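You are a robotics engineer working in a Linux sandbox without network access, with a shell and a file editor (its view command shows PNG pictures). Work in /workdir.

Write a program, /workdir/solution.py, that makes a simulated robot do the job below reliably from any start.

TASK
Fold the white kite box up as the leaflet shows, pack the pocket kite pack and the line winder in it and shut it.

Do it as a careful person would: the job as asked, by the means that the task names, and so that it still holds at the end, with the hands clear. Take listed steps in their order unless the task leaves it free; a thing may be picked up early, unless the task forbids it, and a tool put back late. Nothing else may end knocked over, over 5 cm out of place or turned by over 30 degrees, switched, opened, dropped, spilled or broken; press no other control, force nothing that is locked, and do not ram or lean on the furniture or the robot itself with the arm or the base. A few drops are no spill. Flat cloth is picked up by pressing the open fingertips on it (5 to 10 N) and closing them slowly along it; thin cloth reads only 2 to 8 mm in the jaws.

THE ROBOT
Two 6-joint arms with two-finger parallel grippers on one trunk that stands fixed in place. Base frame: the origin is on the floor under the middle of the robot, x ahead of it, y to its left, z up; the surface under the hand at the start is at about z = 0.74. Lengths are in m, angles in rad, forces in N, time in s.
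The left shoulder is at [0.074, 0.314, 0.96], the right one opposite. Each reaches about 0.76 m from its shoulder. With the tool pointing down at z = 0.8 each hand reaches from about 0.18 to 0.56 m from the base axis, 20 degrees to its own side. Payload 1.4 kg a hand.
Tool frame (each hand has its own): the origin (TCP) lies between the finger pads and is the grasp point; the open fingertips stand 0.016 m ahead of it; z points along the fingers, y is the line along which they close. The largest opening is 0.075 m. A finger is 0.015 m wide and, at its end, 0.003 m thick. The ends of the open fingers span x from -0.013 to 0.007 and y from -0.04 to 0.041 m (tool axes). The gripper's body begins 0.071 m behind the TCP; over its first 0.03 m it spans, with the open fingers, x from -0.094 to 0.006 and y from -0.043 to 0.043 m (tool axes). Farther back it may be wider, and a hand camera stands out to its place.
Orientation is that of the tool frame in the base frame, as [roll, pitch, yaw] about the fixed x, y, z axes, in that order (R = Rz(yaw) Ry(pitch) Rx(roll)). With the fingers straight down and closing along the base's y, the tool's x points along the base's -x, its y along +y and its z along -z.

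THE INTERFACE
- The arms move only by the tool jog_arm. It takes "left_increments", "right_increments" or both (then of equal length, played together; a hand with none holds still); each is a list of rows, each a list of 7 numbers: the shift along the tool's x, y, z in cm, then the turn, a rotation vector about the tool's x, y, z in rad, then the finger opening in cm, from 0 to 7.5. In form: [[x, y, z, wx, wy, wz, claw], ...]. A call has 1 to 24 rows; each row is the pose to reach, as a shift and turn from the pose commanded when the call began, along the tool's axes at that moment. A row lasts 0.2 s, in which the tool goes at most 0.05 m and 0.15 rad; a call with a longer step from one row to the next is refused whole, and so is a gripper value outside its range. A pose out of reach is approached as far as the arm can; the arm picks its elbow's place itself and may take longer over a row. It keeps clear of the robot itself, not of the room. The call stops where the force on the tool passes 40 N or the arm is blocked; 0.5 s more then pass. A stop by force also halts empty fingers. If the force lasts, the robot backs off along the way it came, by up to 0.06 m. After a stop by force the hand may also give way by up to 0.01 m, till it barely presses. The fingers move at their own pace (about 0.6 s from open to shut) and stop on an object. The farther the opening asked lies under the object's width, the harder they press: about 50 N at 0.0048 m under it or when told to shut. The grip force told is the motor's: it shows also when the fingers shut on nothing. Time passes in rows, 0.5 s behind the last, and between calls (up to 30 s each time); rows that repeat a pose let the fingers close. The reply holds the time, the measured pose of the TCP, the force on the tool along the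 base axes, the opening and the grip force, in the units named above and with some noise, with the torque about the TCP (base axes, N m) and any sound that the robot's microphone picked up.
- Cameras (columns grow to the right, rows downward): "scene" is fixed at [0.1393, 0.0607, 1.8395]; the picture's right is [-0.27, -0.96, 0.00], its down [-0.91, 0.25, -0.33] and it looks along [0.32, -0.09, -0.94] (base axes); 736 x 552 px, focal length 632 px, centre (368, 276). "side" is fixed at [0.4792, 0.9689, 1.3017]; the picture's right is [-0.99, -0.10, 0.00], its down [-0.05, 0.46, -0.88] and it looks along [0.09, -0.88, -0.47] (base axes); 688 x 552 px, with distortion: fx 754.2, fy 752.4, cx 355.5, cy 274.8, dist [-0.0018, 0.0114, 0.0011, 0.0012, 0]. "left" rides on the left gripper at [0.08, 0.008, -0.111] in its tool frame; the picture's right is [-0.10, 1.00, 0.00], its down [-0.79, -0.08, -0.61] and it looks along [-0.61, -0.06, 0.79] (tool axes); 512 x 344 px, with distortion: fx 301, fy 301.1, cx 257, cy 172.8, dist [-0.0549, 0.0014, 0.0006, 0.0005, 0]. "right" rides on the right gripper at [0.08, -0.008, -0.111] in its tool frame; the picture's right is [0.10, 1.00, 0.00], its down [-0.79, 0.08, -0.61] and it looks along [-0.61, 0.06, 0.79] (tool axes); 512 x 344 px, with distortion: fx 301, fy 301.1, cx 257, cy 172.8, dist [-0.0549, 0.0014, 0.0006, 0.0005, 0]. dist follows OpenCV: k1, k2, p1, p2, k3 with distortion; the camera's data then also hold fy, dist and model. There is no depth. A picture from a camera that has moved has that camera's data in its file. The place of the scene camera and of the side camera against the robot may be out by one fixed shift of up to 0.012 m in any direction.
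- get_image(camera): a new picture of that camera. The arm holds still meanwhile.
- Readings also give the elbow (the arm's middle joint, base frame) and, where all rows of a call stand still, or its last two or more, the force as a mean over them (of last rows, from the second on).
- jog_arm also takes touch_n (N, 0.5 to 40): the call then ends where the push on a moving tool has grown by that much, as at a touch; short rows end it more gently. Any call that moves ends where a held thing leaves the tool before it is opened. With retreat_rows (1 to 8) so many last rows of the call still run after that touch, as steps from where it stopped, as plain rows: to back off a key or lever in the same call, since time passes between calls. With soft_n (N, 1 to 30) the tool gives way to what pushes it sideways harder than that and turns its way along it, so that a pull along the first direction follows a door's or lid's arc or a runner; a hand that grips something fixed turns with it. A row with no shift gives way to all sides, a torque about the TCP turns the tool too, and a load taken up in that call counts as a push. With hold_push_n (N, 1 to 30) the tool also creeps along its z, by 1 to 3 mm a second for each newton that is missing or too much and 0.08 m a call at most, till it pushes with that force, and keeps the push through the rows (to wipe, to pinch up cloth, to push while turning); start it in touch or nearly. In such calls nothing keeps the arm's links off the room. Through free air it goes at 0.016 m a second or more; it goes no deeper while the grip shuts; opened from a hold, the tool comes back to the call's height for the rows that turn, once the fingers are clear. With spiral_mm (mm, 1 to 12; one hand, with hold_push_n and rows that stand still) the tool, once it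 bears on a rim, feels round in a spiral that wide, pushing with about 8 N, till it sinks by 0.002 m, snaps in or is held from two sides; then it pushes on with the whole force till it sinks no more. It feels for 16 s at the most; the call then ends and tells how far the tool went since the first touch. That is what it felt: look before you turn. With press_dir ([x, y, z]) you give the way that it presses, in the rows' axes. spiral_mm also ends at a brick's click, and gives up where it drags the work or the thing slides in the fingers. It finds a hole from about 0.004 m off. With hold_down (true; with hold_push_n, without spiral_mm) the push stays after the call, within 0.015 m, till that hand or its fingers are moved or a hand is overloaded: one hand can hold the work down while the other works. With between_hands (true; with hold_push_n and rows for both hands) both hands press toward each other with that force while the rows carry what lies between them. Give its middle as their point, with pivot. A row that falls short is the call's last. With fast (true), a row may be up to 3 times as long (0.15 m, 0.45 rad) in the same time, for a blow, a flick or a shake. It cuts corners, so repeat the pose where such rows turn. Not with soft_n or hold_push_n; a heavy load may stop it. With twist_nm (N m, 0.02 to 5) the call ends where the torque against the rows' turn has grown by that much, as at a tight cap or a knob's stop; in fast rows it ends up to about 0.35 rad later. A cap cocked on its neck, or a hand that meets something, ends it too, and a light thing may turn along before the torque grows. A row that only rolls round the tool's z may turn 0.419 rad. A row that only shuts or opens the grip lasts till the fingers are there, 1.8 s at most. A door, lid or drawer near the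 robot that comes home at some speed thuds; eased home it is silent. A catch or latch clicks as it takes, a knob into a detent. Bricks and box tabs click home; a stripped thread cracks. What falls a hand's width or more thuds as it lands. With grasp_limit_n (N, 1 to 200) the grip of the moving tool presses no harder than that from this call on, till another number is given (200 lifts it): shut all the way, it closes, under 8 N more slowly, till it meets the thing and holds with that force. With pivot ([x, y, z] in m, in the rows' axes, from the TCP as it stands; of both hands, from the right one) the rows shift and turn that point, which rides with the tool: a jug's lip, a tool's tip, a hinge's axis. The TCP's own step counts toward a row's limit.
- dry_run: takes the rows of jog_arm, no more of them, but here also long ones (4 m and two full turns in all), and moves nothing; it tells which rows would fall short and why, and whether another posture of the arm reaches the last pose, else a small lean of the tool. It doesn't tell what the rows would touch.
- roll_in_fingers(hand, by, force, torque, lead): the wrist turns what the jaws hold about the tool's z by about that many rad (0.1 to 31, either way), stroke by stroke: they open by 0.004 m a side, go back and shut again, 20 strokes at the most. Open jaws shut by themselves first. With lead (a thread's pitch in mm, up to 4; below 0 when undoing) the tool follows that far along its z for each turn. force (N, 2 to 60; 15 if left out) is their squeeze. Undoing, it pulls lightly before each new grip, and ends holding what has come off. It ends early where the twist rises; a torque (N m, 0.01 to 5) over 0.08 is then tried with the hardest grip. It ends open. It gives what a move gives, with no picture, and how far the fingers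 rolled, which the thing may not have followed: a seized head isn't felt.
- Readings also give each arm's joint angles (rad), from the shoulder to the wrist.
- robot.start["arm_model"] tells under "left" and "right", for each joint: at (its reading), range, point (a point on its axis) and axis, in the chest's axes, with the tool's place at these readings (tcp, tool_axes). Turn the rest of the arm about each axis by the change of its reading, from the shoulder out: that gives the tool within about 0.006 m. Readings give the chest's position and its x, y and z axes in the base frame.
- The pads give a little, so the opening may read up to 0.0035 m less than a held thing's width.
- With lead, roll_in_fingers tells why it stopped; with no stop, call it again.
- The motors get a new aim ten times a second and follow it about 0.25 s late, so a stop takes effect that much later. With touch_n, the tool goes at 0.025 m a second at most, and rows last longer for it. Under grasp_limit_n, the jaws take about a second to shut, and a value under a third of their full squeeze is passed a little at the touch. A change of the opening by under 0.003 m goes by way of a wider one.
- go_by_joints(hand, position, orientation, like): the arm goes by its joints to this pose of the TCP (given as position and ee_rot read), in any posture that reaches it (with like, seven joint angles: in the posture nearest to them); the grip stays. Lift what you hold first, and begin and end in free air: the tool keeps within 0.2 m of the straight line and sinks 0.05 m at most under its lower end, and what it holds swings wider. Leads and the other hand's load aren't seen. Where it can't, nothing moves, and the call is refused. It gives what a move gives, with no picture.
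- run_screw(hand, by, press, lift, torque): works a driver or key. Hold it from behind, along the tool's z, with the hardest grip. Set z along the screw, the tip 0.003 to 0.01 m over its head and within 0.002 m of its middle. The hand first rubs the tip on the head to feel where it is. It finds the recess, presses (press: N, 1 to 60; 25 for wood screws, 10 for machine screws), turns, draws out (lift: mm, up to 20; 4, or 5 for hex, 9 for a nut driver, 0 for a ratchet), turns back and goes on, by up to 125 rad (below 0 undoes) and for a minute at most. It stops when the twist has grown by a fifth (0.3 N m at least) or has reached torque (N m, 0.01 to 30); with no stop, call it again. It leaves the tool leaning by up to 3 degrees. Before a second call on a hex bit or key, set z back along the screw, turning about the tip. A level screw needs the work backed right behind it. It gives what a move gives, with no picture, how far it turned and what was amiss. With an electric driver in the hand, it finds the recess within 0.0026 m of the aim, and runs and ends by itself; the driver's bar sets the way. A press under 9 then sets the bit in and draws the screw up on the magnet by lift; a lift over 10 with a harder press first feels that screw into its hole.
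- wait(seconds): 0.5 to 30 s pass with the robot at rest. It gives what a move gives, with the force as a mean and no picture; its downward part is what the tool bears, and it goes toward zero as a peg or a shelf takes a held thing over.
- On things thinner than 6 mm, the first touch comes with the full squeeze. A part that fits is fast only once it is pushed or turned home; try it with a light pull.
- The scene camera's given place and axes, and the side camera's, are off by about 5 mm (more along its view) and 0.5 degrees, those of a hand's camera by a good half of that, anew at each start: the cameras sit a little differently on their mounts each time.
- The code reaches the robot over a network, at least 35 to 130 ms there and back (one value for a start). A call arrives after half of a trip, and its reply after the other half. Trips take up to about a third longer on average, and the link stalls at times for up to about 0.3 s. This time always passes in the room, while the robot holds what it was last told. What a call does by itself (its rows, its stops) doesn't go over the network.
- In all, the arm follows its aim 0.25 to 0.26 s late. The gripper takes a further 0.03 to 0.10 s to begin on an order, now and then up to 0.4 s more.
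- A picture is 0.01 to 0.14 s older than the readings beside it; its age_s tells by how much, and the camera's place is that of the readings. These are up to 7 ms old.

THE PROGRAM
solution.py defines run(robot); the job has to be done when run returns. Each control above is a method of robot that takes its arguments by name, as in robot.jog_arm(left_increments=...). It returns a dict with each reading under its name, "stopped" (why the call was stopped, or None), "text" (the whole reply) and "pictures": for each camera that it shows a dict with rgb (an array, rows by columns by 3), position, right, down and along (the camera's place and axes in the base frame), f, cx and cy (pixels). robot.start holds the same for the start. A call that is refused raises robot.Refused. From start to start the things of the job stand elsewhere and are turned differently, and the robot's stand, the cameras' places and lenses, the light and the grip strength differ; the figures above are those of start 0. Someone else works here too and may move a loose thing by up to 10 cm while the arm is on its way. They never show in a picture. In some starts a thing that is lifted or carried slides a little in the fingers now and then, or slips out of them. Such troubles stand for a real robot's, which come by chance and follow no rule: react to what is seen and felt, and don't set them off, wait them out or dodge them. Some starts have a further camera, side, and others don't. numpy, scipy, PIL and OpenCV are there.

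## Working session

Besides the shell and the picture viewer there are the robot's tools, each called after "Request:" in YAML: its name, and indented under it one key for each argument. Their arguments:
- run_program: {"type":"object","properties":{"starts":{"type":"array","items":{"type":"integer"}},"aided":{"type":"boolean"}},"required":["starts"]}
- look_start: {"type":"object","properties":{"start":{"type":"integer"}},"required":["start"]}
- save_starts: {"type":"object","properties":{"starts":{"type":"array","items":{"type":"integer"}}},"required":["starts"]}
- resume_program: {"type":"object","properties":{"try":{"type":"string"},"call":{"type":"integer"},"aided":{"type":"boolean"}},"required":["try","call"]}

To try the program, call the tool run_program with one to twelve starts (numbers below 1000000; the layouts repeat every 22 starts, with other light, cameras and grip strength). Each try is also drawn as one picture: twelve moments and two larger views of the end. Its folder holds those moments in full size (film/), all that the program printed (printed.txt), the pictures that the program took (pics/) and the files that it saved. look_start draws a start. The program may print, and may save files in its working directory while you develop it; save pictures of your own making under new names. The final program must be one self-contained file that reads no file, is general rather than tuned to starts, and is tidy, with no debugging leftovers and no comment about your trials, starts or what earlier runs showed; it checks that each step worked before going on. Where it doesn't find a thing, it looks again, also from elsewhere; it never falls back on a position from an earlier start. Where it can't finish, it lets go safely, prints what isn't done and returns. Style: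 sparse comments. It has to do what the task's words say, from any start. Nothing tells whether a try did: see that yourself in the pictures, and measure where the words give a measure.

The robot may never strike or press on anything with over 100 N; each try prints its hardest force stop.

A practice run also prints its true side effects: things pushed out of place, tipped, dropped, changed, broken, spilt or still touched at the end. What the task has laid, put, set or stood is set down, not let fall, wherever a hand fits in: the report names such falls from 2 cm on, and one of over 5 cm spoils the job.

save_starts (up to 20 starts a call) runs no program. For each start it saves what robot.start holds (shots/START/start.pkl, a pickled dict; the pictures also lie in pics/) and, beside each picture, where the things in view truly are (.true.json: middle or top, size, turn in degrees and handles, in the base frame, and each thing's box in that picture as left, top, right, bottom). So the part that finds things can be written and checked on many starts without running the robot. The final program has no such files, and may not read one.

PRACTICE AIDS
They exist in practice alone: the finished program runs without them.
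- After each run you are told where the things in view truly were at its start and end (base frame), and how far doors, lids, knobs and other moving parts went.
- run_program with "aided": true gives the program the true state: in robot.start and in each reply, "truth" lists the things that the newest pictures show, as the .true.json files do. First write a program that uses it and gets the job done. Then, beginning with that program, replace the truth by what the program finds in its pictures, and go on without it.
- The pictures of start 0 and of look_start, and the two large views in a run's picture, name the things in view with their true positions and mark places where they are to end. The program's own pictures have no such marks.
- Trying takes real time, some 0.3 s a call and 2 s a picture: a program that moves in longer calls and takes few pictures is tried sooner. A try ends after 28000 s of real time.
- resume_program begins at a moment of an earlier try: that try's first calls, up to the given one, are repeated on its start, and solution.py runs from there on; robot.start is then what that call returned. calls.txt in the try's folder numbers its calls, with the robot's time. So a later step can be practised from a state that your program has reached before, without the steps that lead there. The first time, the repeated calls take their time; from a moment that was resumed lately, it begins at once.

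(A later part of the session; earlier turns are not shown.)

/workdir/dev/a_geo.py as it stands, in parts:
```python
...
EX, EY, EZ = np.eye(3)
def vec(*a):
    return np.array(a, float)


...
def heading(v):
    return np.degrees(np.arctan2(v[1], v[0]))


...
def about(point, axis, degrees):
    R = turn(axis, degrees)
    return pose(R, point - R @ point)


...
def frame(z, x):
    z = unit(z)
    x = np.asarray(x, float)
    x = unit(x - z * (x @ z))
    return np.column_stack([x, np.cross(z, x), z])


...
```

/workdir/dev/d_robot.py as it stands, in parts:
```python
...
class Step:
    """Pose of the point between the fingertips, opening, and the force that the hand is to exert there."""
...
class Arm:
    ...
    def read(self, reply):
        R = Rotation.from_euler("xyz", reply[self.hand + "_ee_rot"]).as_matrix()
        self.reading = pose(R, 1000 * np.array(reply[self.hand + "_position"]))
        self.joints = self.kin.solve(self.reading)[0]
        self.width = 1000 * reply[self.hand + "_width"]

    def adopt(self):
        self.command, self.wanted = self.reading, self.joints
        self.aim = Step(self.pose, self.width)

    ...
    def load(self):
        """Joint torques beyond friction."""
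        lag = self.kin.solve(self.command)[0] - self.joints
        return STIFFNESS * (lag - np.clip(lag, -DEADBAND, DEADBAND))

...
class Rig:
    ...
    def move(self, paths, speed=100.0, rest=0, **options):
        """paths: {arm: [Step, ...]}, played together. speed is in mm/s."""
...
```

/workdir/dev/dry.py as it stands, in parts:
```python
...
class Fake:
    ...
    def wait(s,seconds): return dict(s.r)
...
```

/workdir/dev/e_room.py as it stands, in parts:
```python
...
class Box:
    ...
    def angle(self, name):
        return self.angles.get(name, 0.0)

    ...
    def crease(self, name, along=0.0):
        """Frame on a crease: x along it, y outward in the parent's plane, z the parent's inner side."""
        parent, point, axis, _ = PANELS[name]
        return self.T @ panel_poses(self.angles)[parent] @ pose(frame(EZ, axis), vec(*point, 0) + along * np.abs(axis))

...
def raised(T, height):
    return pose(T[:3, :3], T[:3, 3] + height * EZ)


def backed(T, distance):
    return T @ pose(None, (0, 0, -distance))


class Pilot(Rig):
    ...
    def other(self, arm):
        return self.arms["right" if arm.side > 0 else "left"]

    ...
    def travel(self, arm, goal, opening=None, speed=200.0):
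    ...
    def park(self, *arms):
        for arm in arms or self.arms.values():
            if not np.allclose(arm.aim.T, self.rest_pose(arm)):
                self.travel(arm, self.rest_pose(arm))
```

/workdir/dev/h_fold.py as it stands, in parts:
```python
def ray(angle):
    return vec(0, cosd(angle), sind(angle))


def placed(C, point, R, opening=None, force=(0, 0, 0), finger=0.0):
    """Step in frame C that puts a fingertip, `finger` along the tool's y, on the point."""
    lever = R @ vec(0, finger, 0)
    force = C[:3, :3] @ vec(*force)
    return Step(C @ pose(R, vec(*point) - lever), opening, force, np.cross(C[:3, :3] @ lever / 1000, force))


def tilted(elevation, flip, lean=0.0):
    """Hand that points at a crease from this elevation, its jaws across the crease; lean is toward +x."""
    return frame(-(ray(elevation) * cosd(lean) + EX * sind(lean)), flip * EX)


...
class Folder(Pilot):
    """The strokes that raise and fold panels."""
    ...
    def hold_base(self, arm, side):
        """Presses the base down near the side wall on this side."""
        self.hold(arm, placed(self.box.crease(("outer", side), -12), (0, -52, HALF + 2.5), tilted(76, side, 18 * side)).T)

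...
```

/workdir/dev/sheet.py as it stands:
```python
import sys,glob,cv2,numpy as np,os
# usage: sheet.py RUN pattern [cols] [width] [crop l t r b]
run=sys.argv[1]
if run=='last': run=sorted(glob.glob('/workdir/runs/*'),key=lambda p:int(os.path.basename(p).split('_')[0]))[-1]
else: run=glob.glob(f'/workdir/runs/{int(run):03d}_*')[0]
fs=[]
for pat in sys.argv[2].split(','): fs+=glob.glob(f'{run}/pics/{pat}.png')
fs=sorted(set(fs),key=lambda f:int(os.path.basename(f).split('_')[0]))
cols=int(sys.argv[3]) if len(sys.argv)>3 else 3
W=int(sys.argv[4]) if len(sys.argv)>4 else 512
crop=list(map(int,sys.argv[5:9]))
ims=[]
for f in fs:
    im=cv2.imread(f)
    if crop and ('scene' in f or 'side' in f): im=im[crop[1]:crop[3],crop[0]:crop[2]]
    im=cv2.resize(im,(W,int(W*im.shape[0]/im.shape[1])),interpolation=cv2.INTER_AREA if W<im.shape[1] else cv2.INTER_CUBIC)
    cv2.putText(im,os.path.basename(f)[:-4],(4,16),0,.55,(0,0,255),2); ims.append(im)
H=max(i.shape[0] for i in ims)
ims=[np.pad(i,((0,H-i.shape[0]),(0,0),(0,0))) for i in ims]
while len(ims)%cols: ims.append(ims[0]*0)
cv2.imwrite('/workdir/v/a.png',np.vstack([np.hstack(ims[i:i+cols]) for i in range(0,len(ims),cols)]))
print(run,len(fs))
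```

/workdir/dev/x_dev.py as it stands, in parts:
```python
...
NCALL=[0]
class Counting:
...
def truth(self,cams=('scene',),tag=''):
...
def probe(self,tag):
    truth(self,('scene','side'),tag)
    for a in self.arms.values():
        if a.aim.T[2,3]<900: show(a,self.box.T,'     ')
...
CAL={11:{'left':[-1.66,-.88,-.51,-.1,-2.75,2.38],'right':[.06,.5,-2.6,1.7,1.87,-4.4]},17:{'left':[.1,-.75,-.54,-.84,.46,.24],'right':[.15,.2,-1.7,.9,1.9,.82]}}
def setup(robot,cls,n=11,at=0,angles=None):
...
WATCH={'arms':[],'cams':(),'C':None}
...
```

```bash
cd /workdir && cat dev/h_fold.py dev/x_dev.py dev/e1.py; cat dev/mk.sh dev/log.sh
```

```text
def ray(angle):
    return vec(0, cosd(angle), sind(angle))


def placed(C, point, R, opening=None, force=(0, 0, 0), finger=0.0):
    """Step in frame C that puts a fingertip, `finger` along the tool's y, on the point."""
    lever = R @ vec(0, finger, 0)
    force = C[:3, :3] @ vec(*force)
    return Step(C @ pose(R, vec(*point) - lever), opening, force, np.cross(C[:3, :3] @ lever / 1000, force))


def tilted(elevation, flip, lean=0.0):
    """Hand that points at a crease from this elevation, its jaws across the crease; lean is toward +x."""
    return frame(-(ray(elevation) * cosd(lean) + EX * sind(lean)), flip * EX)


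def leaning(azimuth, elevation, flip=1):
    """Hand whose wrist lies toward this azimuth from its fingertips; with flip 1 the camera is on top."""
    out = vec(cosd(azimuth), sind(azimuth), 0)
    return frame(-out * cosd(elevation) - EZ * sind(elevation), flip * (EZ * cosd(elevation) - out * sind(elevation)))


class Folder(Pilot):
    """The strokes that raise and fold panels."""

    def ease(self, arm, steps):
        """Least distance of a stroke from the joints' limits and from the robot's own body."""
        margin = min(arm.margin(step.T) for step in steps)
        if margin < 0:
            return margin
        balls = np.vstack([arm_balls(arm, step.T, 0)[12:] for step in steps])
        return min(margin, (room_clearance(balls) + 3) / 60)

    def pick(self, make, *choices, enough=0.3):
        """The first choice that is easy to reach, else the easiest; make gives its arm and steps."""
        ease, _, choice = max((min(self.ease(*make(*c)), enough), -i, c) for i, c in enumerate(product(*choices)))
        if ease < 0:
            raise Trouble("a stroke is out of reach")
        return choice

    def best_flip(self, arm, make):
        return self.pick(lambda flip: (arm, make(flip)), (1, -1))[0]

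    def scoop(self, arm, C, length, top=48.0, flips=(1, -1), inset=9.0, press=17.0):
        """Raises a flat panel: one fingertip presses behind the crease while the other takes the panel's edge,
        rocks it up a little and comes back for a deeper hold."""
        wide = min(75.0, length + inset + 7)

        def step(flip, angle, span, opening, back, height=0.0, inner=press, outer=0.0):
            made = placed(C, (0, -back, HALF + height), tilted(90 + angle, flip), opening, (0, 0, -inner), flip * span / 2)
            made.wrench += placed(C, (0, 0, 0), tilted(90 + angle, flip), 0, (0, 0, -outer), -flip * span / 2).wrench
            return made

        flip, = self.pick(lambda flip: (arm, [step(flip, a, 60, 0, inset) for a in (0, top)]), flips)
        self.travel(arm, step(flip, -2.5, wide, wide, inset, 40).T, wide)
        self.move({arm: [step(flip, -2.5, wide, wide, inset, 9, 0)]})
        self.move({arm: [step(flip, -3, wide, wide, inset, 0, 0), step(flip, -3, wide, wide, inset, outer=3)]}, 28)
        for angle, back in ((22, inset), (top, 6), (top, 5)):
            if back < inset:
                self.move({arm: [step(flip, -3, wide, wide, back, outer=2)]})
            self.move({arm: [step(flip, -3, length + back - 1, 0, back, outer=2)]}, 25, rest=5, grasp_limit_n=14)
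            span = arm.width
            held = span > length - 14
            if held:
                self.move({arm: [step(flip, a, span - a / 12, 0, back - a / 16) for a in np.linspace(0, angle, 4)[1:]]})
                held = arm.width > min(span, length) - 10
            if held and angle == top:
                self.note(self.robot.wait(seconds=3))
            self.move({arm: [step(flip, angle, wide, wide, 5, inner=0.6 * press)]}, 60)
            if held and angle == top:
                break
        self.move({arm: [step(flip, top, wide, wide, 5, 15, 0), step(flip, top, wide, wide, 0, 65, 0)]})
        return held

    def pinch_fold(self, arm, C, start, end, lean=0.0, radius=34.0):
        """Pinches a raised panel and turns it about its crease."""
        def step(flip, angle, opening, radius=radius, push=0.0):
            return placed(C, radius * ray(angle), tilted(angle, flip, lean), opening, -push * ray(angle))

        first, free = max(start, 42), 0.68 * (end - 17)
        flip = self.best_flip(arm, lambda flip: [step(flip, a, 0) for a in np.linspace(first, end, 5)])
        self.travel(arm, step(flip, first, 55, radius + 50).T, 55)
        self.move({arm: [step(flip, first, 55)]}, 70)
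        self.move({arm: [step(flip, first, 0)]}, rest=5, grasp_limit_n=35)
        if arm.width > 0.5:
            self.move({arm: [step(flip, a, 0, push=2) for a in np.linspace(first, end, 12)]}, 80)
            self.note(self.robot.wait(seconds=5))
            self.move({arm: [step(flip, a, 0) for a in np.linspace(end, free, 6)]}, 80)
        else:
            free = first
        self.move({arm: [step(flip, free, 40)]}, rest=2)
        self.move({arm: [step(flip, free, 40, radius + 55)]})

    def hold(self, arm, T, press=14.0):
        self.travel(arm, raised(T, 45), 0)
        self.move({arm: [Step(raised(T, 7))]})
        self.move({arm: [Step(T), Step(T, 0, -press * EZ)]}, 28)

    def unhold(self, arm, height=70.0):
        T = arm.aim.T
        self.move({arm: [Step(T), Step(raised(T, height))]})

    def push_back_wall(self, arm, along, end, seconds):
        """One hand holds the base while the other gets under the lid and pushes the wall over; it ends alone."""
        C, mate = self.box.crease("back"), self.other(arm)

        def step(flip, radius, angle, elevation, push=0.0, down=0.0):
            return placed(C, radius * ray(angle) + 4 * ray(angle - 90) + along * np.interp(radius, (60, 190), (1, -0.3)) * EX,
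                          tilted(elevation, flip), 0,
                          push * ray(angle + 90) - down * EZ)

        def steps(flip):
            under = ((225, 8, 40), (190, 7, 40), (190, 25, 40, 0.5), (175, 45, 40, 1), (140, 58, 40, 1), (90, 58, 38, 1.5))
            return ([step(flip, *row) for row in under] + [step(flip, 54, a, max(38, a - 45), 2.5) for a in (58, 75, 90, 105, 118)],
                    [step(flip, 52, a, 72 + (a - 120) / 4, 2.5, 3 + (a - 120) / 4) for a in np.linspace(120, end, 4)])

        flip = self.best_flip(arm, lambda flip: sum(steps(flip), []))
        first, second = steps(flip)
        self.travel(arm, first[0].T, 0)
        self.move({arm: first + second[:1]}, 70)
        T = mate.aim.T
        self.move({mate: [Step(T), Step(raised(T, 20)), Step(backed(raised(T, 20), 70))]})
        self.move({mate: [Step(pose(None, 80 * C[:3, 1] * -1) @ mate.aim.T)]})
        self.move({arm: second}, 40)
        self.probe("pushed")
        self.note(self.robot.wait(seconds=seconds))
        self.move({arm: [step(flip, 56, a, a / 2 + 5) for a in np.linspace(end, 95, 5)] + [step(flip, 60, 70, 45), step(flip, 130, 55, 45)]}, 60)

    def slide(self, goal):
        """Takes the box by its raised front wall and slides it."""
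        start, angle = self.box.T, self.box.angle("front")
        grip = inverse(start) @ self.box.crease("front")

        def step(T, along, flip, lean, opening=0, radius=33.0):
            return placed(T @ grip, along * EX + radius * ray(angle), tilted(angle, flip, lean), opening)

        def track(share, arm, *hold):
            return arm, [step(blend(start, goal, s), *hold) for s in np.linspace(0, share, 7)]

        share, arm, *hold = self.pick(track, (1, 0.7, 0.45), self.arms.values(), (35, -35), (1, -1), (0, 20, -20), enough=0.15)
        end = blend(start, goal, share)
        self.park(self.other(arm))
        self.travel(arm, step(start, *hold, radius=90).T, 45)
        self.move({arm: [step(start, *hold, 45)]}, 70)
        self.move({arm: [step(start, *hold)]}, rest=5, grasp_limit_n=35)
        self.move({arm: track(share, arm, *hold)[1]}, 70, rest=2)
        self.box.T = end
        self.move({arm: [step(end, *hold, 30)]}, rest=3)
        self.move({arm: [step(end, *hold, 30, 95)]})
        return share == 1

    def fold_ear(self, arm, wall, side, end=152.0):
        """Pushes an ear round with the shut fingers, low down, so that the wall stays as it is."""
        toward, roll, swing = (1, 0, (-10, 0, 18)) if wall == "front" else (-1, -60, (15, -3, -38))
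        hinge = vec(90 * side, -(56.5 + 15 * cosd(self.box.angle(wall))) * toward, 16)

        def step(angle, radius=36.0, gap=0.0, push=0.0):
            along, ahead = (vec(side * cosd(a), toward * sind(a), 0) for a in (angle, angle + 90))
            R = leaning(90 - side * (90 - np.interp(angle, (0, 60, 150), swing)), 50) @ turn(EZ, roll * side)
            gap += HALF + np.abs(ahead @ R) @ vec(7.5, 3, 0)
            return placed(self.box.T, hinge + radius * along - gap * ahead, R, 0, push * ahead)

        first = self.box.angle((wall + " ear", side))
        self.travel(arm, backed(step(first, 42, 12).T, 60), 0)
        self.move({arm: [step(first, 42, 10)] + [step(a, push=1) for a in np.linspace(first + 10, end, 10)]}, 60)
        self.probe("ear")
        self.note(self.robot.wait(seconds=4))
        self.move({arm: [step(a) for a in np.linspace(end, 75, 6)] + [Step(backed(step(70).T, 60))]}, 80)

    def hold_base(self, arm, side):
        """Presses the base down near the side wall on this side."""
        self.hold(arm, placed(self.box.crease(("outer", side), -12), (0, -52, HALF + 2.5), tilted(76, side, 18 * side)).T)

    def press_ears(self, arm, side, press=11.0):
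        """Presses on the top edges of two ears and draws them together, which stands both long walls upright."""
        R = leaning(90 - 90 * side, 80, -1)

        def step(share, height=0.0, force=0.0):
            tilts = [(1 - share) * (90 - self.box.angle(wall)) - 2 * share for wall in ("front", "back")]
            (a, za), (b, zb) = [(54 - 36 * cosd(t) + 49.2 * sind(t), 2.5 + 49.2 * cosd(t) + 36 * sind(t)) for t in tilts]
            return placed(self.box.T, (90 * side, (b - a) / 2, (za + zb) / 2 + height), R, min(a + b, 75), -force * EZ)

        self.travel(arm, step(0, 35).T, step(0).opening)
        self.move({arm: [step(0, 7), step(0), step(0, 0, press)]}, 28)
        self.move({arm: [step(s, 0, press) for s in np.linspace(0, 1, 6)[1:]]}, 15, rest=4, grasp_limit_n=15)

    def roll_side(self, arm, side):
        """Sweeps a side wall up; one finger rolls its inner wall over the ears while the other backs it."""
        C = self.box.crease(("outer", side), -8)

        def step(inner, elevation, opening=0.0, lean=20.0, force=(0, 0, 0)):
            return placed(C, (0, *inner), tilted(elevation, side, lean * side), opening, force, side * opening / 2)

        def face(outer, roll, radius, gap=3.0):
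            return (59 * ray(outer) + 6.8 * ray(outer + roll / 2) + radius * ray(outer + roll) + gap * ray(outer + roll - 90))[1:]

        def span(inner, outer):
            return step(inner, heading(outer - inner) + 90, np.linalg.norm(outer - inner))

        self.travel(arm, step((150, 22), 40, 0, 0).T, 0)
        self.move({arm: [step((135, 6), 40, 0, 0)] + [step((y, 1.5), 40, 0, 0, (0, 0, -1)) for y in (130, 112)]}, 40)
        self.move({arm: [step(face(12, 22, 40), 40, 0, 0), step(face(25, 30, 38), 42, 0, 5)]}, 60)
        self.move({arm: [Step(arm.aim.T, 64)]}, rest=4)
        self.move({arm: [step(face(a, r, 40), e, 64, lean) for a, r, e, lean in ((48, 38, 44, 12), (68, 46, 46, 17), (83, 56, 50, 20), (87, 72, 53, 20))]}, 60)
        track = [(face(88, 90, 40), (5, 32)), (face(89, 118, 41), (2.5, 24)), (face(90, 145, 42), (1.5, 19)), (face(90, 165, 43), (1.5, 17))]
        self.move({arm: [span(*track[0])]}, 50)
        for a, b in zip(track, track[1:]):
            self.move({arm: [span(*(vec(*p) + s * (vec(*q) - vec(*p)) for p, q in zip(a, b))) for s in (0.33, 0.67, 1)]}, 40)
        middle = step((-3.4, 18), 90).T
        self.move({arm: [Step(middle, 0)]}, rest=6, grasp_limit_n=40)
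        self.move({arm: [Step(middle, 50)]}, rest=3)
        self.move({arm: [Step(backed(middle, 75))]})

    def drag_plan(self, goal):
        """Two points of the blank on which the hands can slide it as far toward the goal as possible."""
        spots = [(u, v) for u in (-190, -125, 125, 190) for v in (-30, 30)]
        spots += [(u, v) for u in (-60, 60) for v in (-88, 0, 88, 145, 200)] + [(0, 250)]
        now = self.box.T
        whole = abs(wrap(heading(goal[:3, 0]) - heading(now[:3, 0])))
        for share in min(1, 48 / max(whole, 1)) * vec(1, 0.7, 0.45, 0.25):
            stages = [blend(now, goal, s) for s in np.linspace(0, share, 5)]
            for T in stages[1:]:
                T[0, 3] -= max(0, Box(T).corners()[:, 0].max() - BACK_OF_ROOM + 12)
            choices = {}
            for arm in self.arms.values():
                choices[arm] = []
                for spot in spots:
                    track = [self.pointing(arm, apply(T, (*spot, 3))) for T in stages]
                    if min(T[0, 3] for T in track) > 325 and min(arm.margin(T) for T in track[::2]) > 0.2:
                        choices[arm].append((track, spot))
            best = None
            for a, p in choices[self.arms["left"]]:
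                for b, q in choices[self.arms["right"]]:
                    apart = min(A[1, 3] - B[1, 3] for A, B in zip(a, b))
                    score = min(np.hypot(p[0] - q[0], p[1] - q[1]), 300) + 0.3 * apart
                    if apart > 140 and (best is None or score > best[0]):
                        best = (score, dict(zip(self.arms.values(), (a, b))))
            if best:
                return best[1]
        raise Trouble("the hands find no hold to slide the blank")

    def pointing(self, arm, point):
        """Hand over a point of the table, leaning back toward its shoulder where the point is far."""
        out = vec(point[0] - arm.kin.points[0][0], point[1] - arm.kin.points[0][1], 0)
        lean = np.interp(np.linalg.norm(out), (420, 640), (0, 40))
        return pose(frame(unit(out) * sind(lean) - EZ * cosd(lean), -EX), point)

    def drag(self, goal, press=7.0):
        tracks = self.drag_plan(goal)
        if any(ball_gap(arm_balls(arm, raised(track[0], 40), 0), arm_balls(self.other(arm), self.other(arm).aim.T, 0)) < 60
               for arm, track in tracks.items()):
            self.park()
        for arm, track in tracks.items():
            self.travel(arm, raised(track[0], 40), 0)
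        self.move({arm: [Step(raised(track[0], 8))] for arm, track in tracks.items()})
        self.move({arm: [Step(track[0]), Step(track[0], 0, -press * EZ)] for arm, track in tracks.items()}, 28)
        self.move({arm: [Step(B, 0, press * (0.5 * unit(B[:3, 3] - A[:3, 3] + 0.01 * EX) - EZ)) for A, B in zip(track, track[1:])]
                   for arm, track in tracks.items()}, 55)
        self.move({arm: [Step(track[-1], 0, -0.5 * press * EZ), Step(raised(track[-1], 50))] for arm, track in tracks.items()})

import pickle, os, sys
np.set_printoptions(precision=1,suppress=True,linewidth=160)
LOGF=open('log.txt','w')
def print(*a,**k):
    import builtins; builtins.print(*a,**k,file=LOGF); LOGF.flush()
NCALL=[0]
class Counting:
    def __init__(s,r): s.r=r; s.start=r.start; s.Refused=r.Refused
    def __getattr__(s,n):
        def f(**k):
            NCALL[0]+=1; return getattr(s.r,n)(**k)
        return f
_note=Rig.note
def note(self,reply):
    ex=[l[:200] for l in reply['text'].split('\n') if l and not l.startswith(('left_','right_','time','chest','stops so','left joints','right joints'))]
    if ex: print('  NOTE',NCALL[0],ex)
    return _note(self,reply)
Rig.note=note
LONG={'front wall':'front','back wall':'back','lid':'lid','tuck flap':'tuck'}
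for _s,_n in ((1,'right'),(-1,'left')):
    for _k,_v in {'front ear':'front ear','back ear':'back ear','lid wing':'wing','outer wall':'outer','wall top':'top','inner wall':'inner'}.items(): LONG[f'{_n} {_k}']=(_v,_s)
def short(n): return n if isinstance(n,str) else ''.join(w[0] for w in n[0].split())+'+-'[n[1]<0]
def fmt(box): return f"{box.T[:2,3].round().tolist()} {heading(box.T[:3,0]):.0f} "+' '.join(f'{short(k)}={box.angles[k]:.0f}' for k in NAMES if abs(box.angle(k))>1.5)
def truth(self,cams=('scene',),tag=''):
    for c in cams:
        for x in self.robot.get_image(camera=c).get('truth') or []:
            n=x['name']
            if n=='white kite box':
                self.box=Box(pose(turn(EZ,x['yaw']),(x['centre'][0]*1000,x['centre'][1]*1000,740)),self.box.angles if self.box else {})
                if x['tilt']>1: tag+=f" tilt {x['tilt']}"
            elif n[15:] in LONG: self.box.angles[LONG[n[15:]]]=x['now']
            elif n in('pocket kite pack','line winder'): self.things[n]=pose(turn(EZ,x['yaw']),1000*np.array(x['centre']))
    print(NCALL[0],tag,fmt(self.box))
def probe(self,tag):
    truth(self,('scene','side'),tag)
    for a in self.arms.values():
        if a.aim.T[2,3]<900: show(a,self.box.T,'     ')
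Pilot.probe=probe
def show(arm,B,tag=''):
    t=lambda T: (inverse(B)@T)[:3,3]
    print(tag,arm.hand[0],'tip',t(arm.pose),'aim',t(arm.aim.T),'F',B[:3,:3].T@arm.force,'w',round(arm.width,1))
CAL={11:{'left':[-1.66,-.88,-.51,-.1,-2.75,2.38],'right':[.06,.5,-2.6,1.7,1.87,-4.4]},17:{'left':[.1,-.75,-.54,-.84,.46,.24],'right':[.15,.2,-1.7,.9,1.9,.82]}}
def setup(robot,cls,n=11,at=0,angles=None):
    robot=Counting(robot); NCALL[0]=at
    if 'arm_model' not in robot.start or 'left_position' not in robot.start:
        now=robot.wait(seconds=.5); robot.start={**pickle.load(open(f'/workdir/shots/{n}/start.pkl','rb')),**now}
    rig=cls(robot); L,R=rig.arms['left'],rig.arms['right']
    for a in (L,R):
        a.offsets=np.radians(CAL[n][a.hand]); a.shift[2]=-3.5*(a is L); a.adopt(); rig.swing(a,raised(a.pose,2))
    if angles: rig.box=Box(np.eye(4),angles)
    truth(rig,('scene','side'))
    return rig,L,R
WATCH={'arms':[],'cams':(),'C':None}
_play=Rig.play
def play(self,rows,**o):
    r=_play(self,rows,**o)
    if WATCH['arms']:
        if WATCH['cams']: truth(self,WATCH['cams'])
        for a in WATCH['arms']:
            if a in rows:
                B=WATCH['C'] if WATCH['C'] is not None else self.box.T
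                P=inverse(B)@a.pose; A=inverse(B)@a.aim.T
                f=lambda T: [apply(T,(0,s*a.width/2,0)) for s in (1,-1)]
                print('   ',NCALL[0],a.hand[0],'w',round(a.width,1),'tips',*f(P),'err',P[:3,3]-A[:3,3],'rot',np.degrees(log_rot(P[:3,:3]@A[:3,:3].T)),'F',B[:3,:3].T@a.force)
    return r
Rig.play=play
def run(robot):
    job,L,R=setup(robot,Folder,at=234,angles={'front':85,'back':82,('front ear',1):91,('front ear',-1):88,('back ear',1):85,('back ear',-1):86})
    s,arm=1,R
    print(job.scoop(arm,job.box.crease(('inner',s),-32),56.4,31,(s,))); job.probe('scooped')
    job.hold_base(job.other(arm),-s)
    WATCH.update(arms=[arm],cams=('scene',),C=job.box.crease(('outer',s)))
    job.roll_side(arm,s); WATCH.update(arms=[])
    job.unhold(L); job.park(); job.probe('end')
#!/bin/bash
cd /workdir/dev; cat [a-w]_*.py > /dev/null; cat $(ls [a-s]_*.py) x_dev.py $1 > ../solution.py; python3 -m py_compile ../solution.py; date
#!/bin/bash
d=$(ls -d /workdir/runs/* | sort -t/ -k4 -n | tail -${2:-1}); for r in $d; do echo == $r; cut -c1-220 $r/log.txt | tail -${1:-40}; done
```

```bash
cd /workdir && dev/log.sh 70; ls runs/037_start11 runs/037_start11/pics | head -80; cat runs/037_start11/calls.txt | tail -50 | cut -c1-150
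```

```text
== /workdir/runs/037_start11
238  [399.0, 1.0] -91 front=85 back=82 fe+=91 be+=85 fe-=88 be-=86
  NOTE 243 ['the right forearm leant on something, up to 16 N']
  NOTE 244 ['the right forearm leant on something, up to 13 N']
  NOTE 247 ['the right forearm leant on something, up to 16 N']
  NOTE 248 ['the right forearm leant on something, up to 17 N']
  NOTE 249 ['the right forearm leant on something, up to 16 N']
  NOTE 250 ['the right forearm leant on something, up to 6 N']
True
252 scooped [365.0, 20.0] -69 front=85 back=79 fe+=91 be+=85 i+=9 fe-=88 be-=86
      r tip [199.5 -75.5  86.4] aim [194.1 -75.9  86.7] F [-0.1 -0.1  1.3] w 72.7
  NOTE 255 ["left hand out of reach, approached as far as the arm can: row 6 (row 6: the arm would meet the robot's body; short by 0.004 m and 0.017 rad)"]
257  [365.0, 20.0] -69 front=85 back=79 fe+=91 be+=85 i+=9 fe-=88 be-=86
    257 r w 0.0 tips [  8.5 149.5  22.4] [  8.5 149.5  22.4] err [ 0.5 -0.6  0.4] rot [ 0.3 -0.2  0.2] F [-0.5  0.5 -0.8]
259  [365.0, 20.0] -69 front=85 back=79 fe+=91 be+=85 i+=10 fe-=88 be-=86
    259 r w 0.0 tips [  7.9 123.9  -1.5] [  7.9 123.9  -1.5] err [-0.1 11.9 -3. ] rot [ 1.1  0.4 -0.9] F [-1.3 -3.5 -0.3]
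261  [365.0, 20.0] -69 front=85 back=79 fe+=91 be+=85 o+=22 t+=10 i+=22 fe-=88 be-=86
    261 r w 0.0 tips [ 6.1 91.5 52.6] [ 6.1 91.5 52.6] err [-1.9  8.5 -6.1] rot [1.3 0.9 0.2] F [ 0.4 -1.9  1.5]
263  [365.0, 20.0] -70 front=85 back=79 fe+=91 be+=85 o+=43 t+=8 i+=19 fe-=88 be-=86
    263 r w 64.2 tips [ 6.7 68.9 75.7] [  6.1 112.9  29. ] err [-1.6  7.9 -6.4] rot [1.3 0.8 0. ] F [ 0.  -1.7  1.3]
265  [365.0, 20.0] -70 front=85 back=78 fe+=102 be+=94 o+=91 t+=40 i+=26 fe-=88 be-=86
    265 r w 64.2 tips [  4.3 -29.3  81.1] [ 4.8 22.3 42.9] err [-3.5  7.8 -0.5] rot [ 0.5  0.8 -1.1] F [-0.4 -2.7 -0.4]
267  [365.0, 20.0] -70 front=85 back=78 fe+=101 be+=96 o+=91 t+=56 i+=25 fe-=88 be-=86
    267 r w 60.1 tips [  3.7 -37.4  71.5] [ 3.9 10.5 35.2] err [-4.2  5.2  3.2] rot [ 0.3  0.9 -0.9] F [-1.3 -2.3 -2.5]
269  [365.0, 20.0] -69 front=85 back=79 fe+=98 be+=98 o+=91 t+=69 i+=41 fe-=88 be-=86
    269 r w 48.2 tips [  2.6 -37.8  53.1] [ 3.  5. 31.] err [-5.2  3.7  6.7] rot [-0.6  0.8 -0.9] F [-0.1 -2.  -0.4]
271  [365.0, 20.0] -69 front=85 back=79 fe+=91 be+=95 o+=90 t+=63 i+=76 fe-=88 be-=86
    271 r w 35.8 tips [  2.5 -30.6  36.6] [ 2.4  3.9 27.1] err [-5.6  2.4  8.1] rot [-0.2  1.3 -0.1] F [-2.  -2.  -4.5]
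273  [365.0, 20.0] -69 front=85 back=80 fe+=91 be+=90 o+=89 t+=59 i+=101 fe-=88 be-=86
    273 r w 25.3 tips [  2.3 -21.4  28.7] [ 2.2  3.8 26.3] err [-5.8  0.9  9.4] rot [-0.1  1.3  0. ] F [-2.2 -1.3 -5. ]
275  [365.0, 20.0] -69 front=85 back=81 fe+=90 be+=90 o+=90 t+=60 i+=119 fe-=88 be-=86
    275 r w 8.4 tips [ 2.3 -6.4 25.2] [ 2.3  2.  25.2] err [-5.7  1.2  7.2] rot [-0.2  1.2 -0.3] F [-1.4 -1.1 -3.4]
277  [365.0, 20.0] -69 front=85 back=81 fe+=90 be+=89 o+=88 t+=51 i+=99 fe-=88 be-=86
    277 r w 50.4 tips [  2.8 -30.2  23.9] [ 2.7 20.2 23.7] err [-5.2 -1.6  5.8] rot [-0.2  1.   0.2] F [-1.  -0.3 -2.2]
279  [365.0, 20.0] -69 front=85 back=81 fe+=90 be+=85 o+=51 t+=34 i+=64 fe-=88 be-=86
    279 r w 50.4 tips [ 32.  -28.   88.3] [31.9 22.4 88.2] err [-1.7  0.6 -0.2] rot [-0.1  0.2  0.1] F [ 0.6 -0.3  0.7]
  NOTE 280 ["left hand out of reach, approached as far as the arm can: row 1 (row 1: the arm would meet the robot's body; short by 0.006 m and 0.017 rad)"]
284 end [357.0, 26.0] -71 front=85 back=81 fe+=90 be+=85 o+=45 t+=33 i+=63 fe-=80 be-=86
runs/037_start11:
calls.txt
film
film.png
log.txt
pics
printed.txt
solution.py

runs/037_start11/pics:
280_scene.json
280_scene.png
283_scene.json
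283_scene.png
284_side.json
284_side.png
298_scene.json
298_scene.png
299_side.json
299_side.png
304_scene.json
304_scene.png
306_scene.json
306_scene.png
308_scene.json
308_scene.png
310_scene.json
310_scene.png
312_scene.json
312_scene.png
314_scene.json
314_scene.png
316_scene.json
316_scene.png
318_scene.json
318_scene.png
320_scene.json
320_scene.png
322_scene.json
322_scene.png
324_scene.json
324_scene.png
326_scene.json
326_scene.png
330_scene.json
330_scene.png
331_side.json
331_side.png
235 427.6 s go_by_joints
236 428.5 s go_by_joints
237 428.6 s get_image
238 428.8 s get_image
239 430.9 s jog_arm
240 431.9 s jog_arm
241 434.6 s jog_arm
242 436.7 s jog_arm
243 439.1 s jog_arm
244 440.1 s jog_arm
245 441.7 s jog_arm
246 443.8 s jog_arm
247 445.7 s jog_arm
248 449.4 s wait
249 450.4 s jog_arm
250 452.1 s jog_arm
251 452.2 s get_image
252 452.4 s get_image
253 456.2 s jog_arm
254 457.2 s jog_arm
255 459.1 s jog_arm
256 464.7 s jog_arm
257 464.8 s get_image
258 467.2 s jog_arm
259 467.4 s get_image
260 469.4 s jog_arm
261 469.6 s get_image
262 471.7 s jog_arm
263 471.9 s get_image
264 474.8 s jog_arm
265 474.9 s get_image
266 476.0 s jog_arm
267 476.2 s get_image
268 477.5 s jog_arm
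269 477.6 s get_image
270 479.2 s jog_arm
271 479.3 s get_image
272 480.7 s jog_arm
273 480.9 s get_image
274 483.0 s jog_arm
275 483.1 s get_image
276 485.0 s jog_arm
277 485.2 s get_image
278 486.7 s jog_arm
279 486.8 s get_image
280 487.8 s jog_arm
281 491.5 s jog_arm
282 494.2 s jog_arm
283 494.4 s get_image
284 494.5 s get_image
```

View /workdir/start0/pics/000_scene.png

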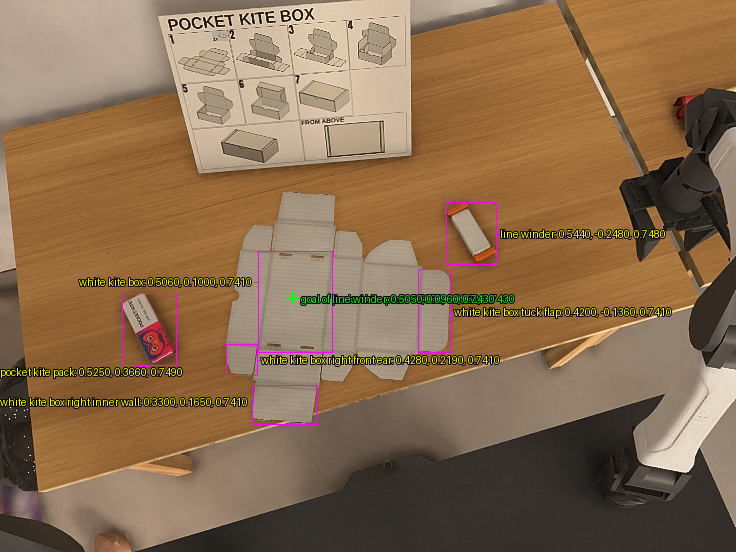

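```bash
cd /workdir && cat > dev/e1.py <<'EOF'
def run(robot):
    robot=Counting(robot); NCALL[0]=275
    now=robot.wait(seconds=.5); robot.start={**pickle.load(open('/workdir/shots/11/start.pkl','rb')),**now}
    job=Folder(robot); L,R=job.arms['left'],job.arms['right']
    for a in (L,R):
        a.offsets=np.radians(CAL[11][a.hand]); a.shift[2]=-3.5*(a is L); a.adopt()
    truth(job,('scene','side','right'))
    C=job.box.crease(('outer',1))
    WATCH.update(arms=[R],cams=('scene',),C=C)
    T=R.pose
    job.move({R:[Step(T,0)]},rest=3,grasp_limit_n=12)
    for dz,f in ((0,8),(2,14),(4,20),(6,24)):
        job.move({R:[Step(raised(T,-dz),0,-f*EZ)]},20,rest=3)
    truth(job,('scene','side','right'))
    T=R.pose
    job.move({R:[Step(T,30)]},rest=3)
    job.move({R:[Step(T,50)]},rest=3)
    truth(job,('scene','side','right'))
EOF
dev/mk.sh e1.py
```

```text
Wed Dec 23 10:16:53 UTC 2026
```

Request:
resume_program:
  try: "037_start11"
  call: 275
  aided: true

```text
start 11: the program ran to its end; ended at 500 s after 24 calls; force stops 0; side effects: gift box is still touched; gift box right inner is still touched; picture: runs/038_start11/film.png
truly, at the start (base frame, m): white kite box middle [0.427, 0.127, 0.741], turned -88.0 degrees; pocket kite pack middle [0.482, 0.465, 0.749], turned -140.0 degrees; white kite box inside top [0.431, 0.127, 0.743], turned -88.0 degrees; line winder middle [0.51, -0.203, 0.748], turned 90.0 degrees; white kite box left inner wall middle [0.419, 0.315, 0.741], turned to 0.0 degrees (shut 90.0, open 0.0); white kite box left wall top middle [0.421, 0.282, 0.741], turned to 0.0 degrees (shut 90.0, open 0.0); white kite box left front ear middle [0.338, 0.238, 0.741], turned to -0.0 degrees (shut 90.0,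 open 0.0); white kite box left outer wall middle [0.422, 0.25, 0.741], turned to -0.0 degrees (shut 90.0, open 0.0); white kite box right inner wall middle [0.435, -0.061, 0.741], turned to 0.0 degrees (shut 90.0, open 0.0)
truly, at the end (base frame, m): white kite box middle [0.365, 0.02, 0.741], turned -69.0 degrees; pocket kite pack middle [0.482, 0.465, 0.749], turned -140.0 degrees; white kite box inside top [0.369, 0.022, 0.743], turned -69.0 degrees; line winder middle [0.506, -0.225, 0.748], turned 102.0 degrees; white kite box right outer wall middle [0.398, -0.068, 0.771], turned to 88.4 degrees (shut 90.0, open 0.0); white kite box right inner wall middle [0.392, -0.051, 0.779], turned to 103.1 degrees (shut 90.0, open 0.0); white kite box right front ear middle [0.364, -0.076, 0.772], turned to 89.6 degrees (shut 90.0, open 0.0); white kite box right wall top middle [0.397, -0.066, 0.803], turned to 50.0 degrees (shut 90.0, open 0.0); white kite box left front ear middle [0.301, 0.093, 0.772], turned to 87.6 degrees (shut 90.0, open 0.0); white kite box front wall middle [0.309, -0.001, 0.771], turned to 84.7 degrees (shut 90.0, open 0.0); white kite box left back ear middle [0.366, 0.119, 0.773], turned to 86.0 degrees (shut 90.0, open 0.0); white kite box left outer wall middle [0.321, 0.135, 0.742], turned to 0.0 degrees (shut 90.0, open 0.0); white kite box back wall middle [0.422, 0.042, 0.771], turned to 81.6 degrees (shut 90.0, open 0.0); white kite box left wall top middle [0.31, 0.166, 0.742], turned to -0.0 degrees (shut 90.0, open 0.0); white kite box right lid wing middle [0.469, -0.051, 0.855], turned to 1.3 degrees (shut 90.0, open 0.0); white kite box lid middle [0.433, 0.046, 0.854], turned to 0.4 degrees (shut 90.0, open 0.0)
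truly, parts that move: white kite box left inner wall turns from 90 (shut) to 0 (open) degrees: 0 at the start, 0 to 0 on the way, 0 at the end; white kite box left wall top turns from 90 (shut) to 0 (open) degrees: 0 at the start, 0 to 0 on the way, -0 at the end; white kite box left front ear turns from 90 (shut) to 0 (open) degrees: -0 at the start, -0 to 87.9 on the way, 87.6 at the end; white kite box left outer wall turns from 90 (shut) to 0 (open) degrees: -0 at the start, -0 to 0.1 on the way, 0 at the end; white kite box right inner wall turns from 90 (shut) to 0 (open) degrees: 0 at the start, -1.2 to 119.4 on the way, 103.1 at the end; white kite box right wall top turns from 90 (shut) to 0 (open) degrees: 0.1 at the start, -0.8 to 68.8 on the way, 50 at the end; white kite box right lid wing turns from 90 (shut) to 0 (open) degrees: -0.3 at the start, -0.3 to 5.6 on the way, 1.3 at the end; white kite box left lid wing turns from 90 (shut) to 0 (open) degrees: 0.1 at the start, 0.1 to 0.1 on the way, 0.1 at the end
```

```bash
cd /workdir && dev/log.sh 40
```

```text
== /workdir/runs/038_start11
279  [365.0, 20.0] -69 front=85 back=81 fe+=90 be+=90 o+=90 t+=60 i+=119 fe-=88 be-=86
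281  [365.0, 20.0] -69 front=85 back=81 fe+=90 be+=90 o+=90 t+=60 i+=119 fe-=88 be-=86
    281 r w 8.4 tips [ 2.3 -6.6 24.7] [ 2.3  1.8 24.7] err [0. 0. 0.] rot [ 0.1 -0.  -0. ] F [0. 0. 0.]
283  [365.0, 20.0] -69 front=85 back=82 fe+=90 be+=90 o+=90 t+=60 i+=119 fe-=88 be-=86
    283 r w 8.3 tips [-1.1 -7.6 26.1] [-1.   0.7 26.1] err [-3.3 -1.   1.4] rot [ 0.2  0.6 -0. ] F [ 1.5  0.4 -4.8]
285  [365.0, 20.0] -69 front=85 back=82 fe+=90 be+=90 o+=90 t+=61 i+=119 fe-=88 be-=86
    285 r w 8.3 tips [-2.8 -8.  26.2] [-2.8  0.3 26.2] err [-5.1 -1.4  3.5] rot [ 0.2  1.  -0. ] F [  0.6   0.1 -14.5]
287  [365.0, 20.0] -69 front=85 back=82 fe+=90 be+=90 o+=90 t+=61 i+=119 fe-=88 be-=86
    287 r w 8.3 tips [-2.6 -7.6 23. ] [-2.5  0.7 23. ] err [-4.8 -1.   2.3] rot [ 0.3  0.7 -0.1] F [  1.9   0.5 -19.2]
289  [365.0, 20.0] -69 front=85 back=82 fe+=90 be+=90 o+=90 t+=61 i+=118 fe-=88 be-=86
    289 r w 8.3 tips [-4.1 -8.6 23.6] [-4.1 -0.3 23.6] err [-6.4 -2.   4.9] rot [ 0.4  1.  -0.1] F [  1.8   0.8 -24.3]
292  [365.0, 20.0] -69 front=85 back=82 fe+=90 be+=90 o+=90 t+=61 i+=118 fe-=88 be-=86
294  [365.0, 20.0] -69 front=85 back=82 fe+=90 be+=90 o+=89 t+=54 i+=111 fe-=88 be-=86
    294 r w 30.4 tips [  8.7 -19.8  10.1] [ 8.7 10.6 10.6] err [ 12.8  -0.1 -13.3] rot [ 0.7 -2.6  0.3] F [-0.4 -0.   1.5]
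296  [365.0, 20.0] -69 front=85 back=82 fe+=90 be+=90 o+=88 t+=50 i+=103 fe-=88 be-=86
    296 r w 50.5 tips [  7.8 -30.1  10.2] [ 7.6 20.4 11. ] err [ 11.8  -0.4 -13. ] rot [ 0.6 -2.5  0.3] F [-0.1 -0.   1.7]
299  [365.0, 20.0] -69 front=85 back=82 fe+=90 be+=90 o+=88 t+=50 i+=103 fe-=88 be-=86
```

```bash
cd /workdir && ls runs/038_start11/pics | grep png | tr '\n' ' '; python3 dev/sheet.py last '*right,*side' 3 512
```

```text
325_scene.png 327_scene.png 328_side.png 329_right.png 331_scene.png 333_scene.png 335_scene.png 337_scene.png 339_scene.png 340_scene.png 341_side.png 342_right.png 344_scene.png 346_scene.png 347_scene.png 348_side.png 349_right.png /workdir/runs/038_start11 6
```

View /workdir/v/a.png

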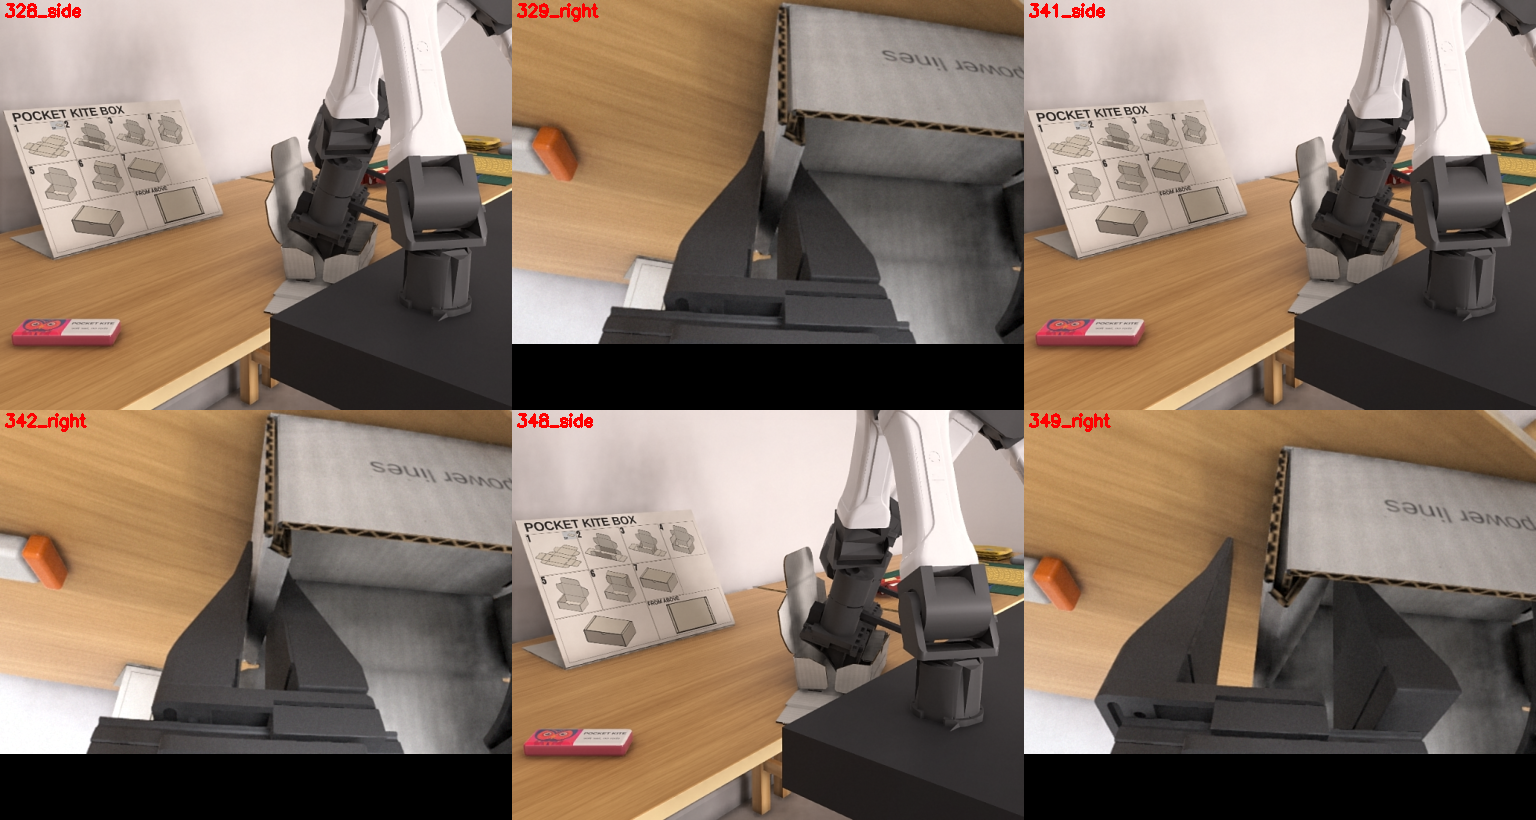

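```bash
cd /workdir
python3 - <<'EOF'
import re
s=open('dev/h_fold.py').read()
a=s.index('    def hold_base(self'); b=s.index('    def drag_plan')
new='''    def stand_wall(self, arm, wall, side):
        """Pinches an ear that is folded in and draws its wall upright by it."""
        C, first = self.box.crease(wall), self.box.angle(wall)
        along, lean = (90 * side, 35) if wall == "back" else (-90 * side, -5)

        def step(angle, opening=0):
            point = along * EX + 18 * ray(angle) + 40 * ray(angle + 90)
            out = ray(angle + lean)
            return placed(C, point, frame(-out, ray(angle + lean + (90 if wall == "back" else -90))), opening)

        self.travel(arm, backed(step(first).T, 65), 28)
        self.move({arm: [step(first, 28)]}, 70)
        self.move({arm: [step(first)]}, rest=5, grasp_limit_n=35)
        self.move({arm: [step(a) for a in np.linspace(first, 92, 4)[1:]]}, 30, rest=2)

    def let_go(self, arm, opening=28, distance=70):
        T = arm.aim.T
        self.move({arm: [Step(T, opening)]}, rest=3)
        self.move({arm: [Step(backed(T, distance))]})

    def roll_side(self, arm, side):
        """Sweeps a side wall up; one finger rolls its inner wall over the ears while the other backs it."""
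        C, mate = self.box.crease(("outer", side), -4), self.other(arm)
        held = mate.aim.T

        def step(inner, elevation, opening=0.0, lean=27.0, force=(0, 0, 0)):
            return placed(C, (0, *inner), tilted(elevation, side, lean * side), opening, force, side * opening / 2)

        def face(outer, roll, radius, gap=3.0):
            return (59 * ray(outer) + 6.8 * ray(outer + roll / 2) + radius * ray(outer + roll) + gap * ray(outer + roll - 90))[1:]

        def span(inner, outer):
            return step(inner, heading(outer - inner) + 90, np.linalg.norm(outer - inner))

        self.travel(arm, step((150, 22), 40, 0, 0).T, 0)
        self.move({mate: [Step(raised(about(held[:3, 3], C[:3, 0], 3) @ held, 14))]}, 30)
        self.move({arm: [step((135, 7), 40, 0, 0), step((100, 7), 40, 0, 0)]}, 50)
        self.move({mate: [Step(held), Step(held, 0, -4 * EZ)], arm: [step(face(12, 10, 36), 40, 0, 0)]}, 30)
        self.move({arm: [step(face(25, 25, 34), 42, 0, 5)]}, 60)
        self.move({arm: [Step(arm.aim.T, 64)]}, rest=4)
        self.move({arm: [step(face(a, r, 34), e, 64, lean) for a, r, e, lean in ((48, 38, 44, 12), (68, 46, 46, 20), (83, 56, 50, 27), (87, 72, 53, 27))]}, 60)
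        track = [(face(88, 90, 35), (5, 32)), (face(89, 118, 38), (2.5, 24)), (face(90, 145, 41), (1.5, 19)), (face(90, 165, 43), (1.5, 17))]
        self.move({arm: [span(*track[0])]}, 50)
        for a, b in zip(track, track[1:]):
            self.move({arm: [span(*(vec(*p) + s * (vec(*q) - vec(*p)) for p, q in zip(a, b))) for s in (0.33, 0.67, 1)]}, 40)
        middle = step((-3.4, 15), 90).T
        self.move({arm: [Step(middle, 12)]}, rest=4)
        self.move({arm: [Step(middle, 0)]}, rest=6, grasp_limit_n=12)
        self.move({arm: [Step(middle, 50)]}, rest=3)
        self.move({arm: [Step(backed(middle, 75))]})

'''
open('dev/h_fold.py','w').write(s[:a]+new+s[b:])
EOF
cat > dev/e1.py <<'EOF'
def run(robot):
    job,L,R=setup(robot,Folder,at=210,angles={'front':78,'back':74,('front ear',1):91,('front ear',-1):88,('back ear',1):85,('back ear',-1):86})
    job.park(R)
    job.stand_wall(L,'front',-1); job.probe('front'); job.let_go(L); truth(job)
    job.stand_wall(L,'back',-1); job.probe('back')
    s,arm=1,R
    WATCH.update(arms=[arm],cams=('scene',),C=job.box.crease(('outer',s)))
    job.roll_side(arm,s); WATCH.update(arms=[])
    job.let_go(L); job.park(); job.probe('end')
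EOF
dev/mk.sh e1.py; cat dev/dry.py; python3 dev/dry.py 400 0 -90 | tail
```

```text
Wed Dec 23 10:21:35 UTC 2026
# usage: dry.py x y yaw   -- runs solution.py on a perfect arm, no physics
import sys,pickle,os,runpy,time,numpy as np
from scipy.spatial.transform import Rotation as Ro
os.makedirs('/tmp/dry',exist_ok=True); os.chdir('/tmp/dry')
x,y,yaw=map(float,sys.argv[1:4])
class Fake:
    Refused=RuntimeError
    def __init__(s):
        s.start=pickle.load(open('/workdir/shots/11/start.pkl','rb')); s.r={k:v for k,v in s.start.items() if k.startswith(('left_','right_'))}; s.r.update(text='',stopped=None); s.first=True; s.t=0
    def jog_arm(s,**k):
        for h in ('left','right'):
            rows=k.get(h+'_increments')
            if not rows: continue
            a=np.array([[0]*7]+rows); st=np.linalg.norm(np.diff(a[:,:3],axis=0),axis=1).max(); assert st<5,st
            R=Ro.from_euler('xyz',s.r[h+'_ee_rot']); l=rows[-1]
            s.r[h+'_position']=list(np.array(s.r[h+'_position'])+R.apply(l[:3])/100); s.r[h+'_ee_rot']=list((R*Ro.from_rotvec(l[3:6])).as_euler('xyz')); s.r[h+'_width']=max(l[6]/100,.0025)
        return dict(s.r)
    def go_by_joints(s,hand,position,orientation):
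        s.r[hand+'_position']=position; s.r[hand+'_ee_rot']=orientation; return dict(s.r)
    def wait(s,seconds): return dict(s.r)
    def get_image(s,camera):
        t=[dict(name='white kite box',yaw=yaw,centre=[x/1000,y/1000,.74],tilt=0)] if s.first else []
        s.first=False; return {'truth':t}
t=time.process_time()
try: runpy.run_path('/workdir/solution.py')['run'](Fake())
finally: print(''.join(l for l in open('log.txt') if not l.startswith('   '))[-1500:],'cpu',round(time.process_time()-t,1))
246  [400.0, 0.0] -90 front=78 back=74 fe+=91 be+=85 fe-=88 be-=86
248  [400.0, 0.0] -90 front=78 back=74 fe+=91 be+=85 fe-=88 be-=86
250  [400.0, 0.0] -90 front=78 back=74 fe+=91 be+=85 fe-=88 be-=86
252  [400.0, 0.0] -90 front=78 back=74 fe+=91 be+=85 fe-=88 be-=86
254  [400.0, 0.0] -90 front=78 back=74 fe+=91 be+=85 fe-=88 be-=86
256  [400.0, 0.0] -90 front=78 back=74 fe+=91 be+=85 fe-=88 be-=86
258  [400.0, 0.0] -90 front=78 back=74 fe+=91 be+=85 fe-=88 be-=86
260  [400.0, 0.0] -90 front=78 back=74 fe+=91 be+=85 fe-=88 be-=86
266 end [400.0, 0.0] -90 front=78 back=74 fe+=91 be+=85 fe-=88 be-=86
 cpu 1.6
```

```bash
cd /workdir && sed -i 's/(-90 \* side, -5)/(-90 * side, -24)/' dev/h_fold.py && dev/mk.sh e1.py; python3 dev/dry.py 400 0 -90 | grep -i -E "reach|Trouble|cpu"
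```

```text
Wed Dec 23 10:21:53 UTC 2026
 cpu 1.4
```

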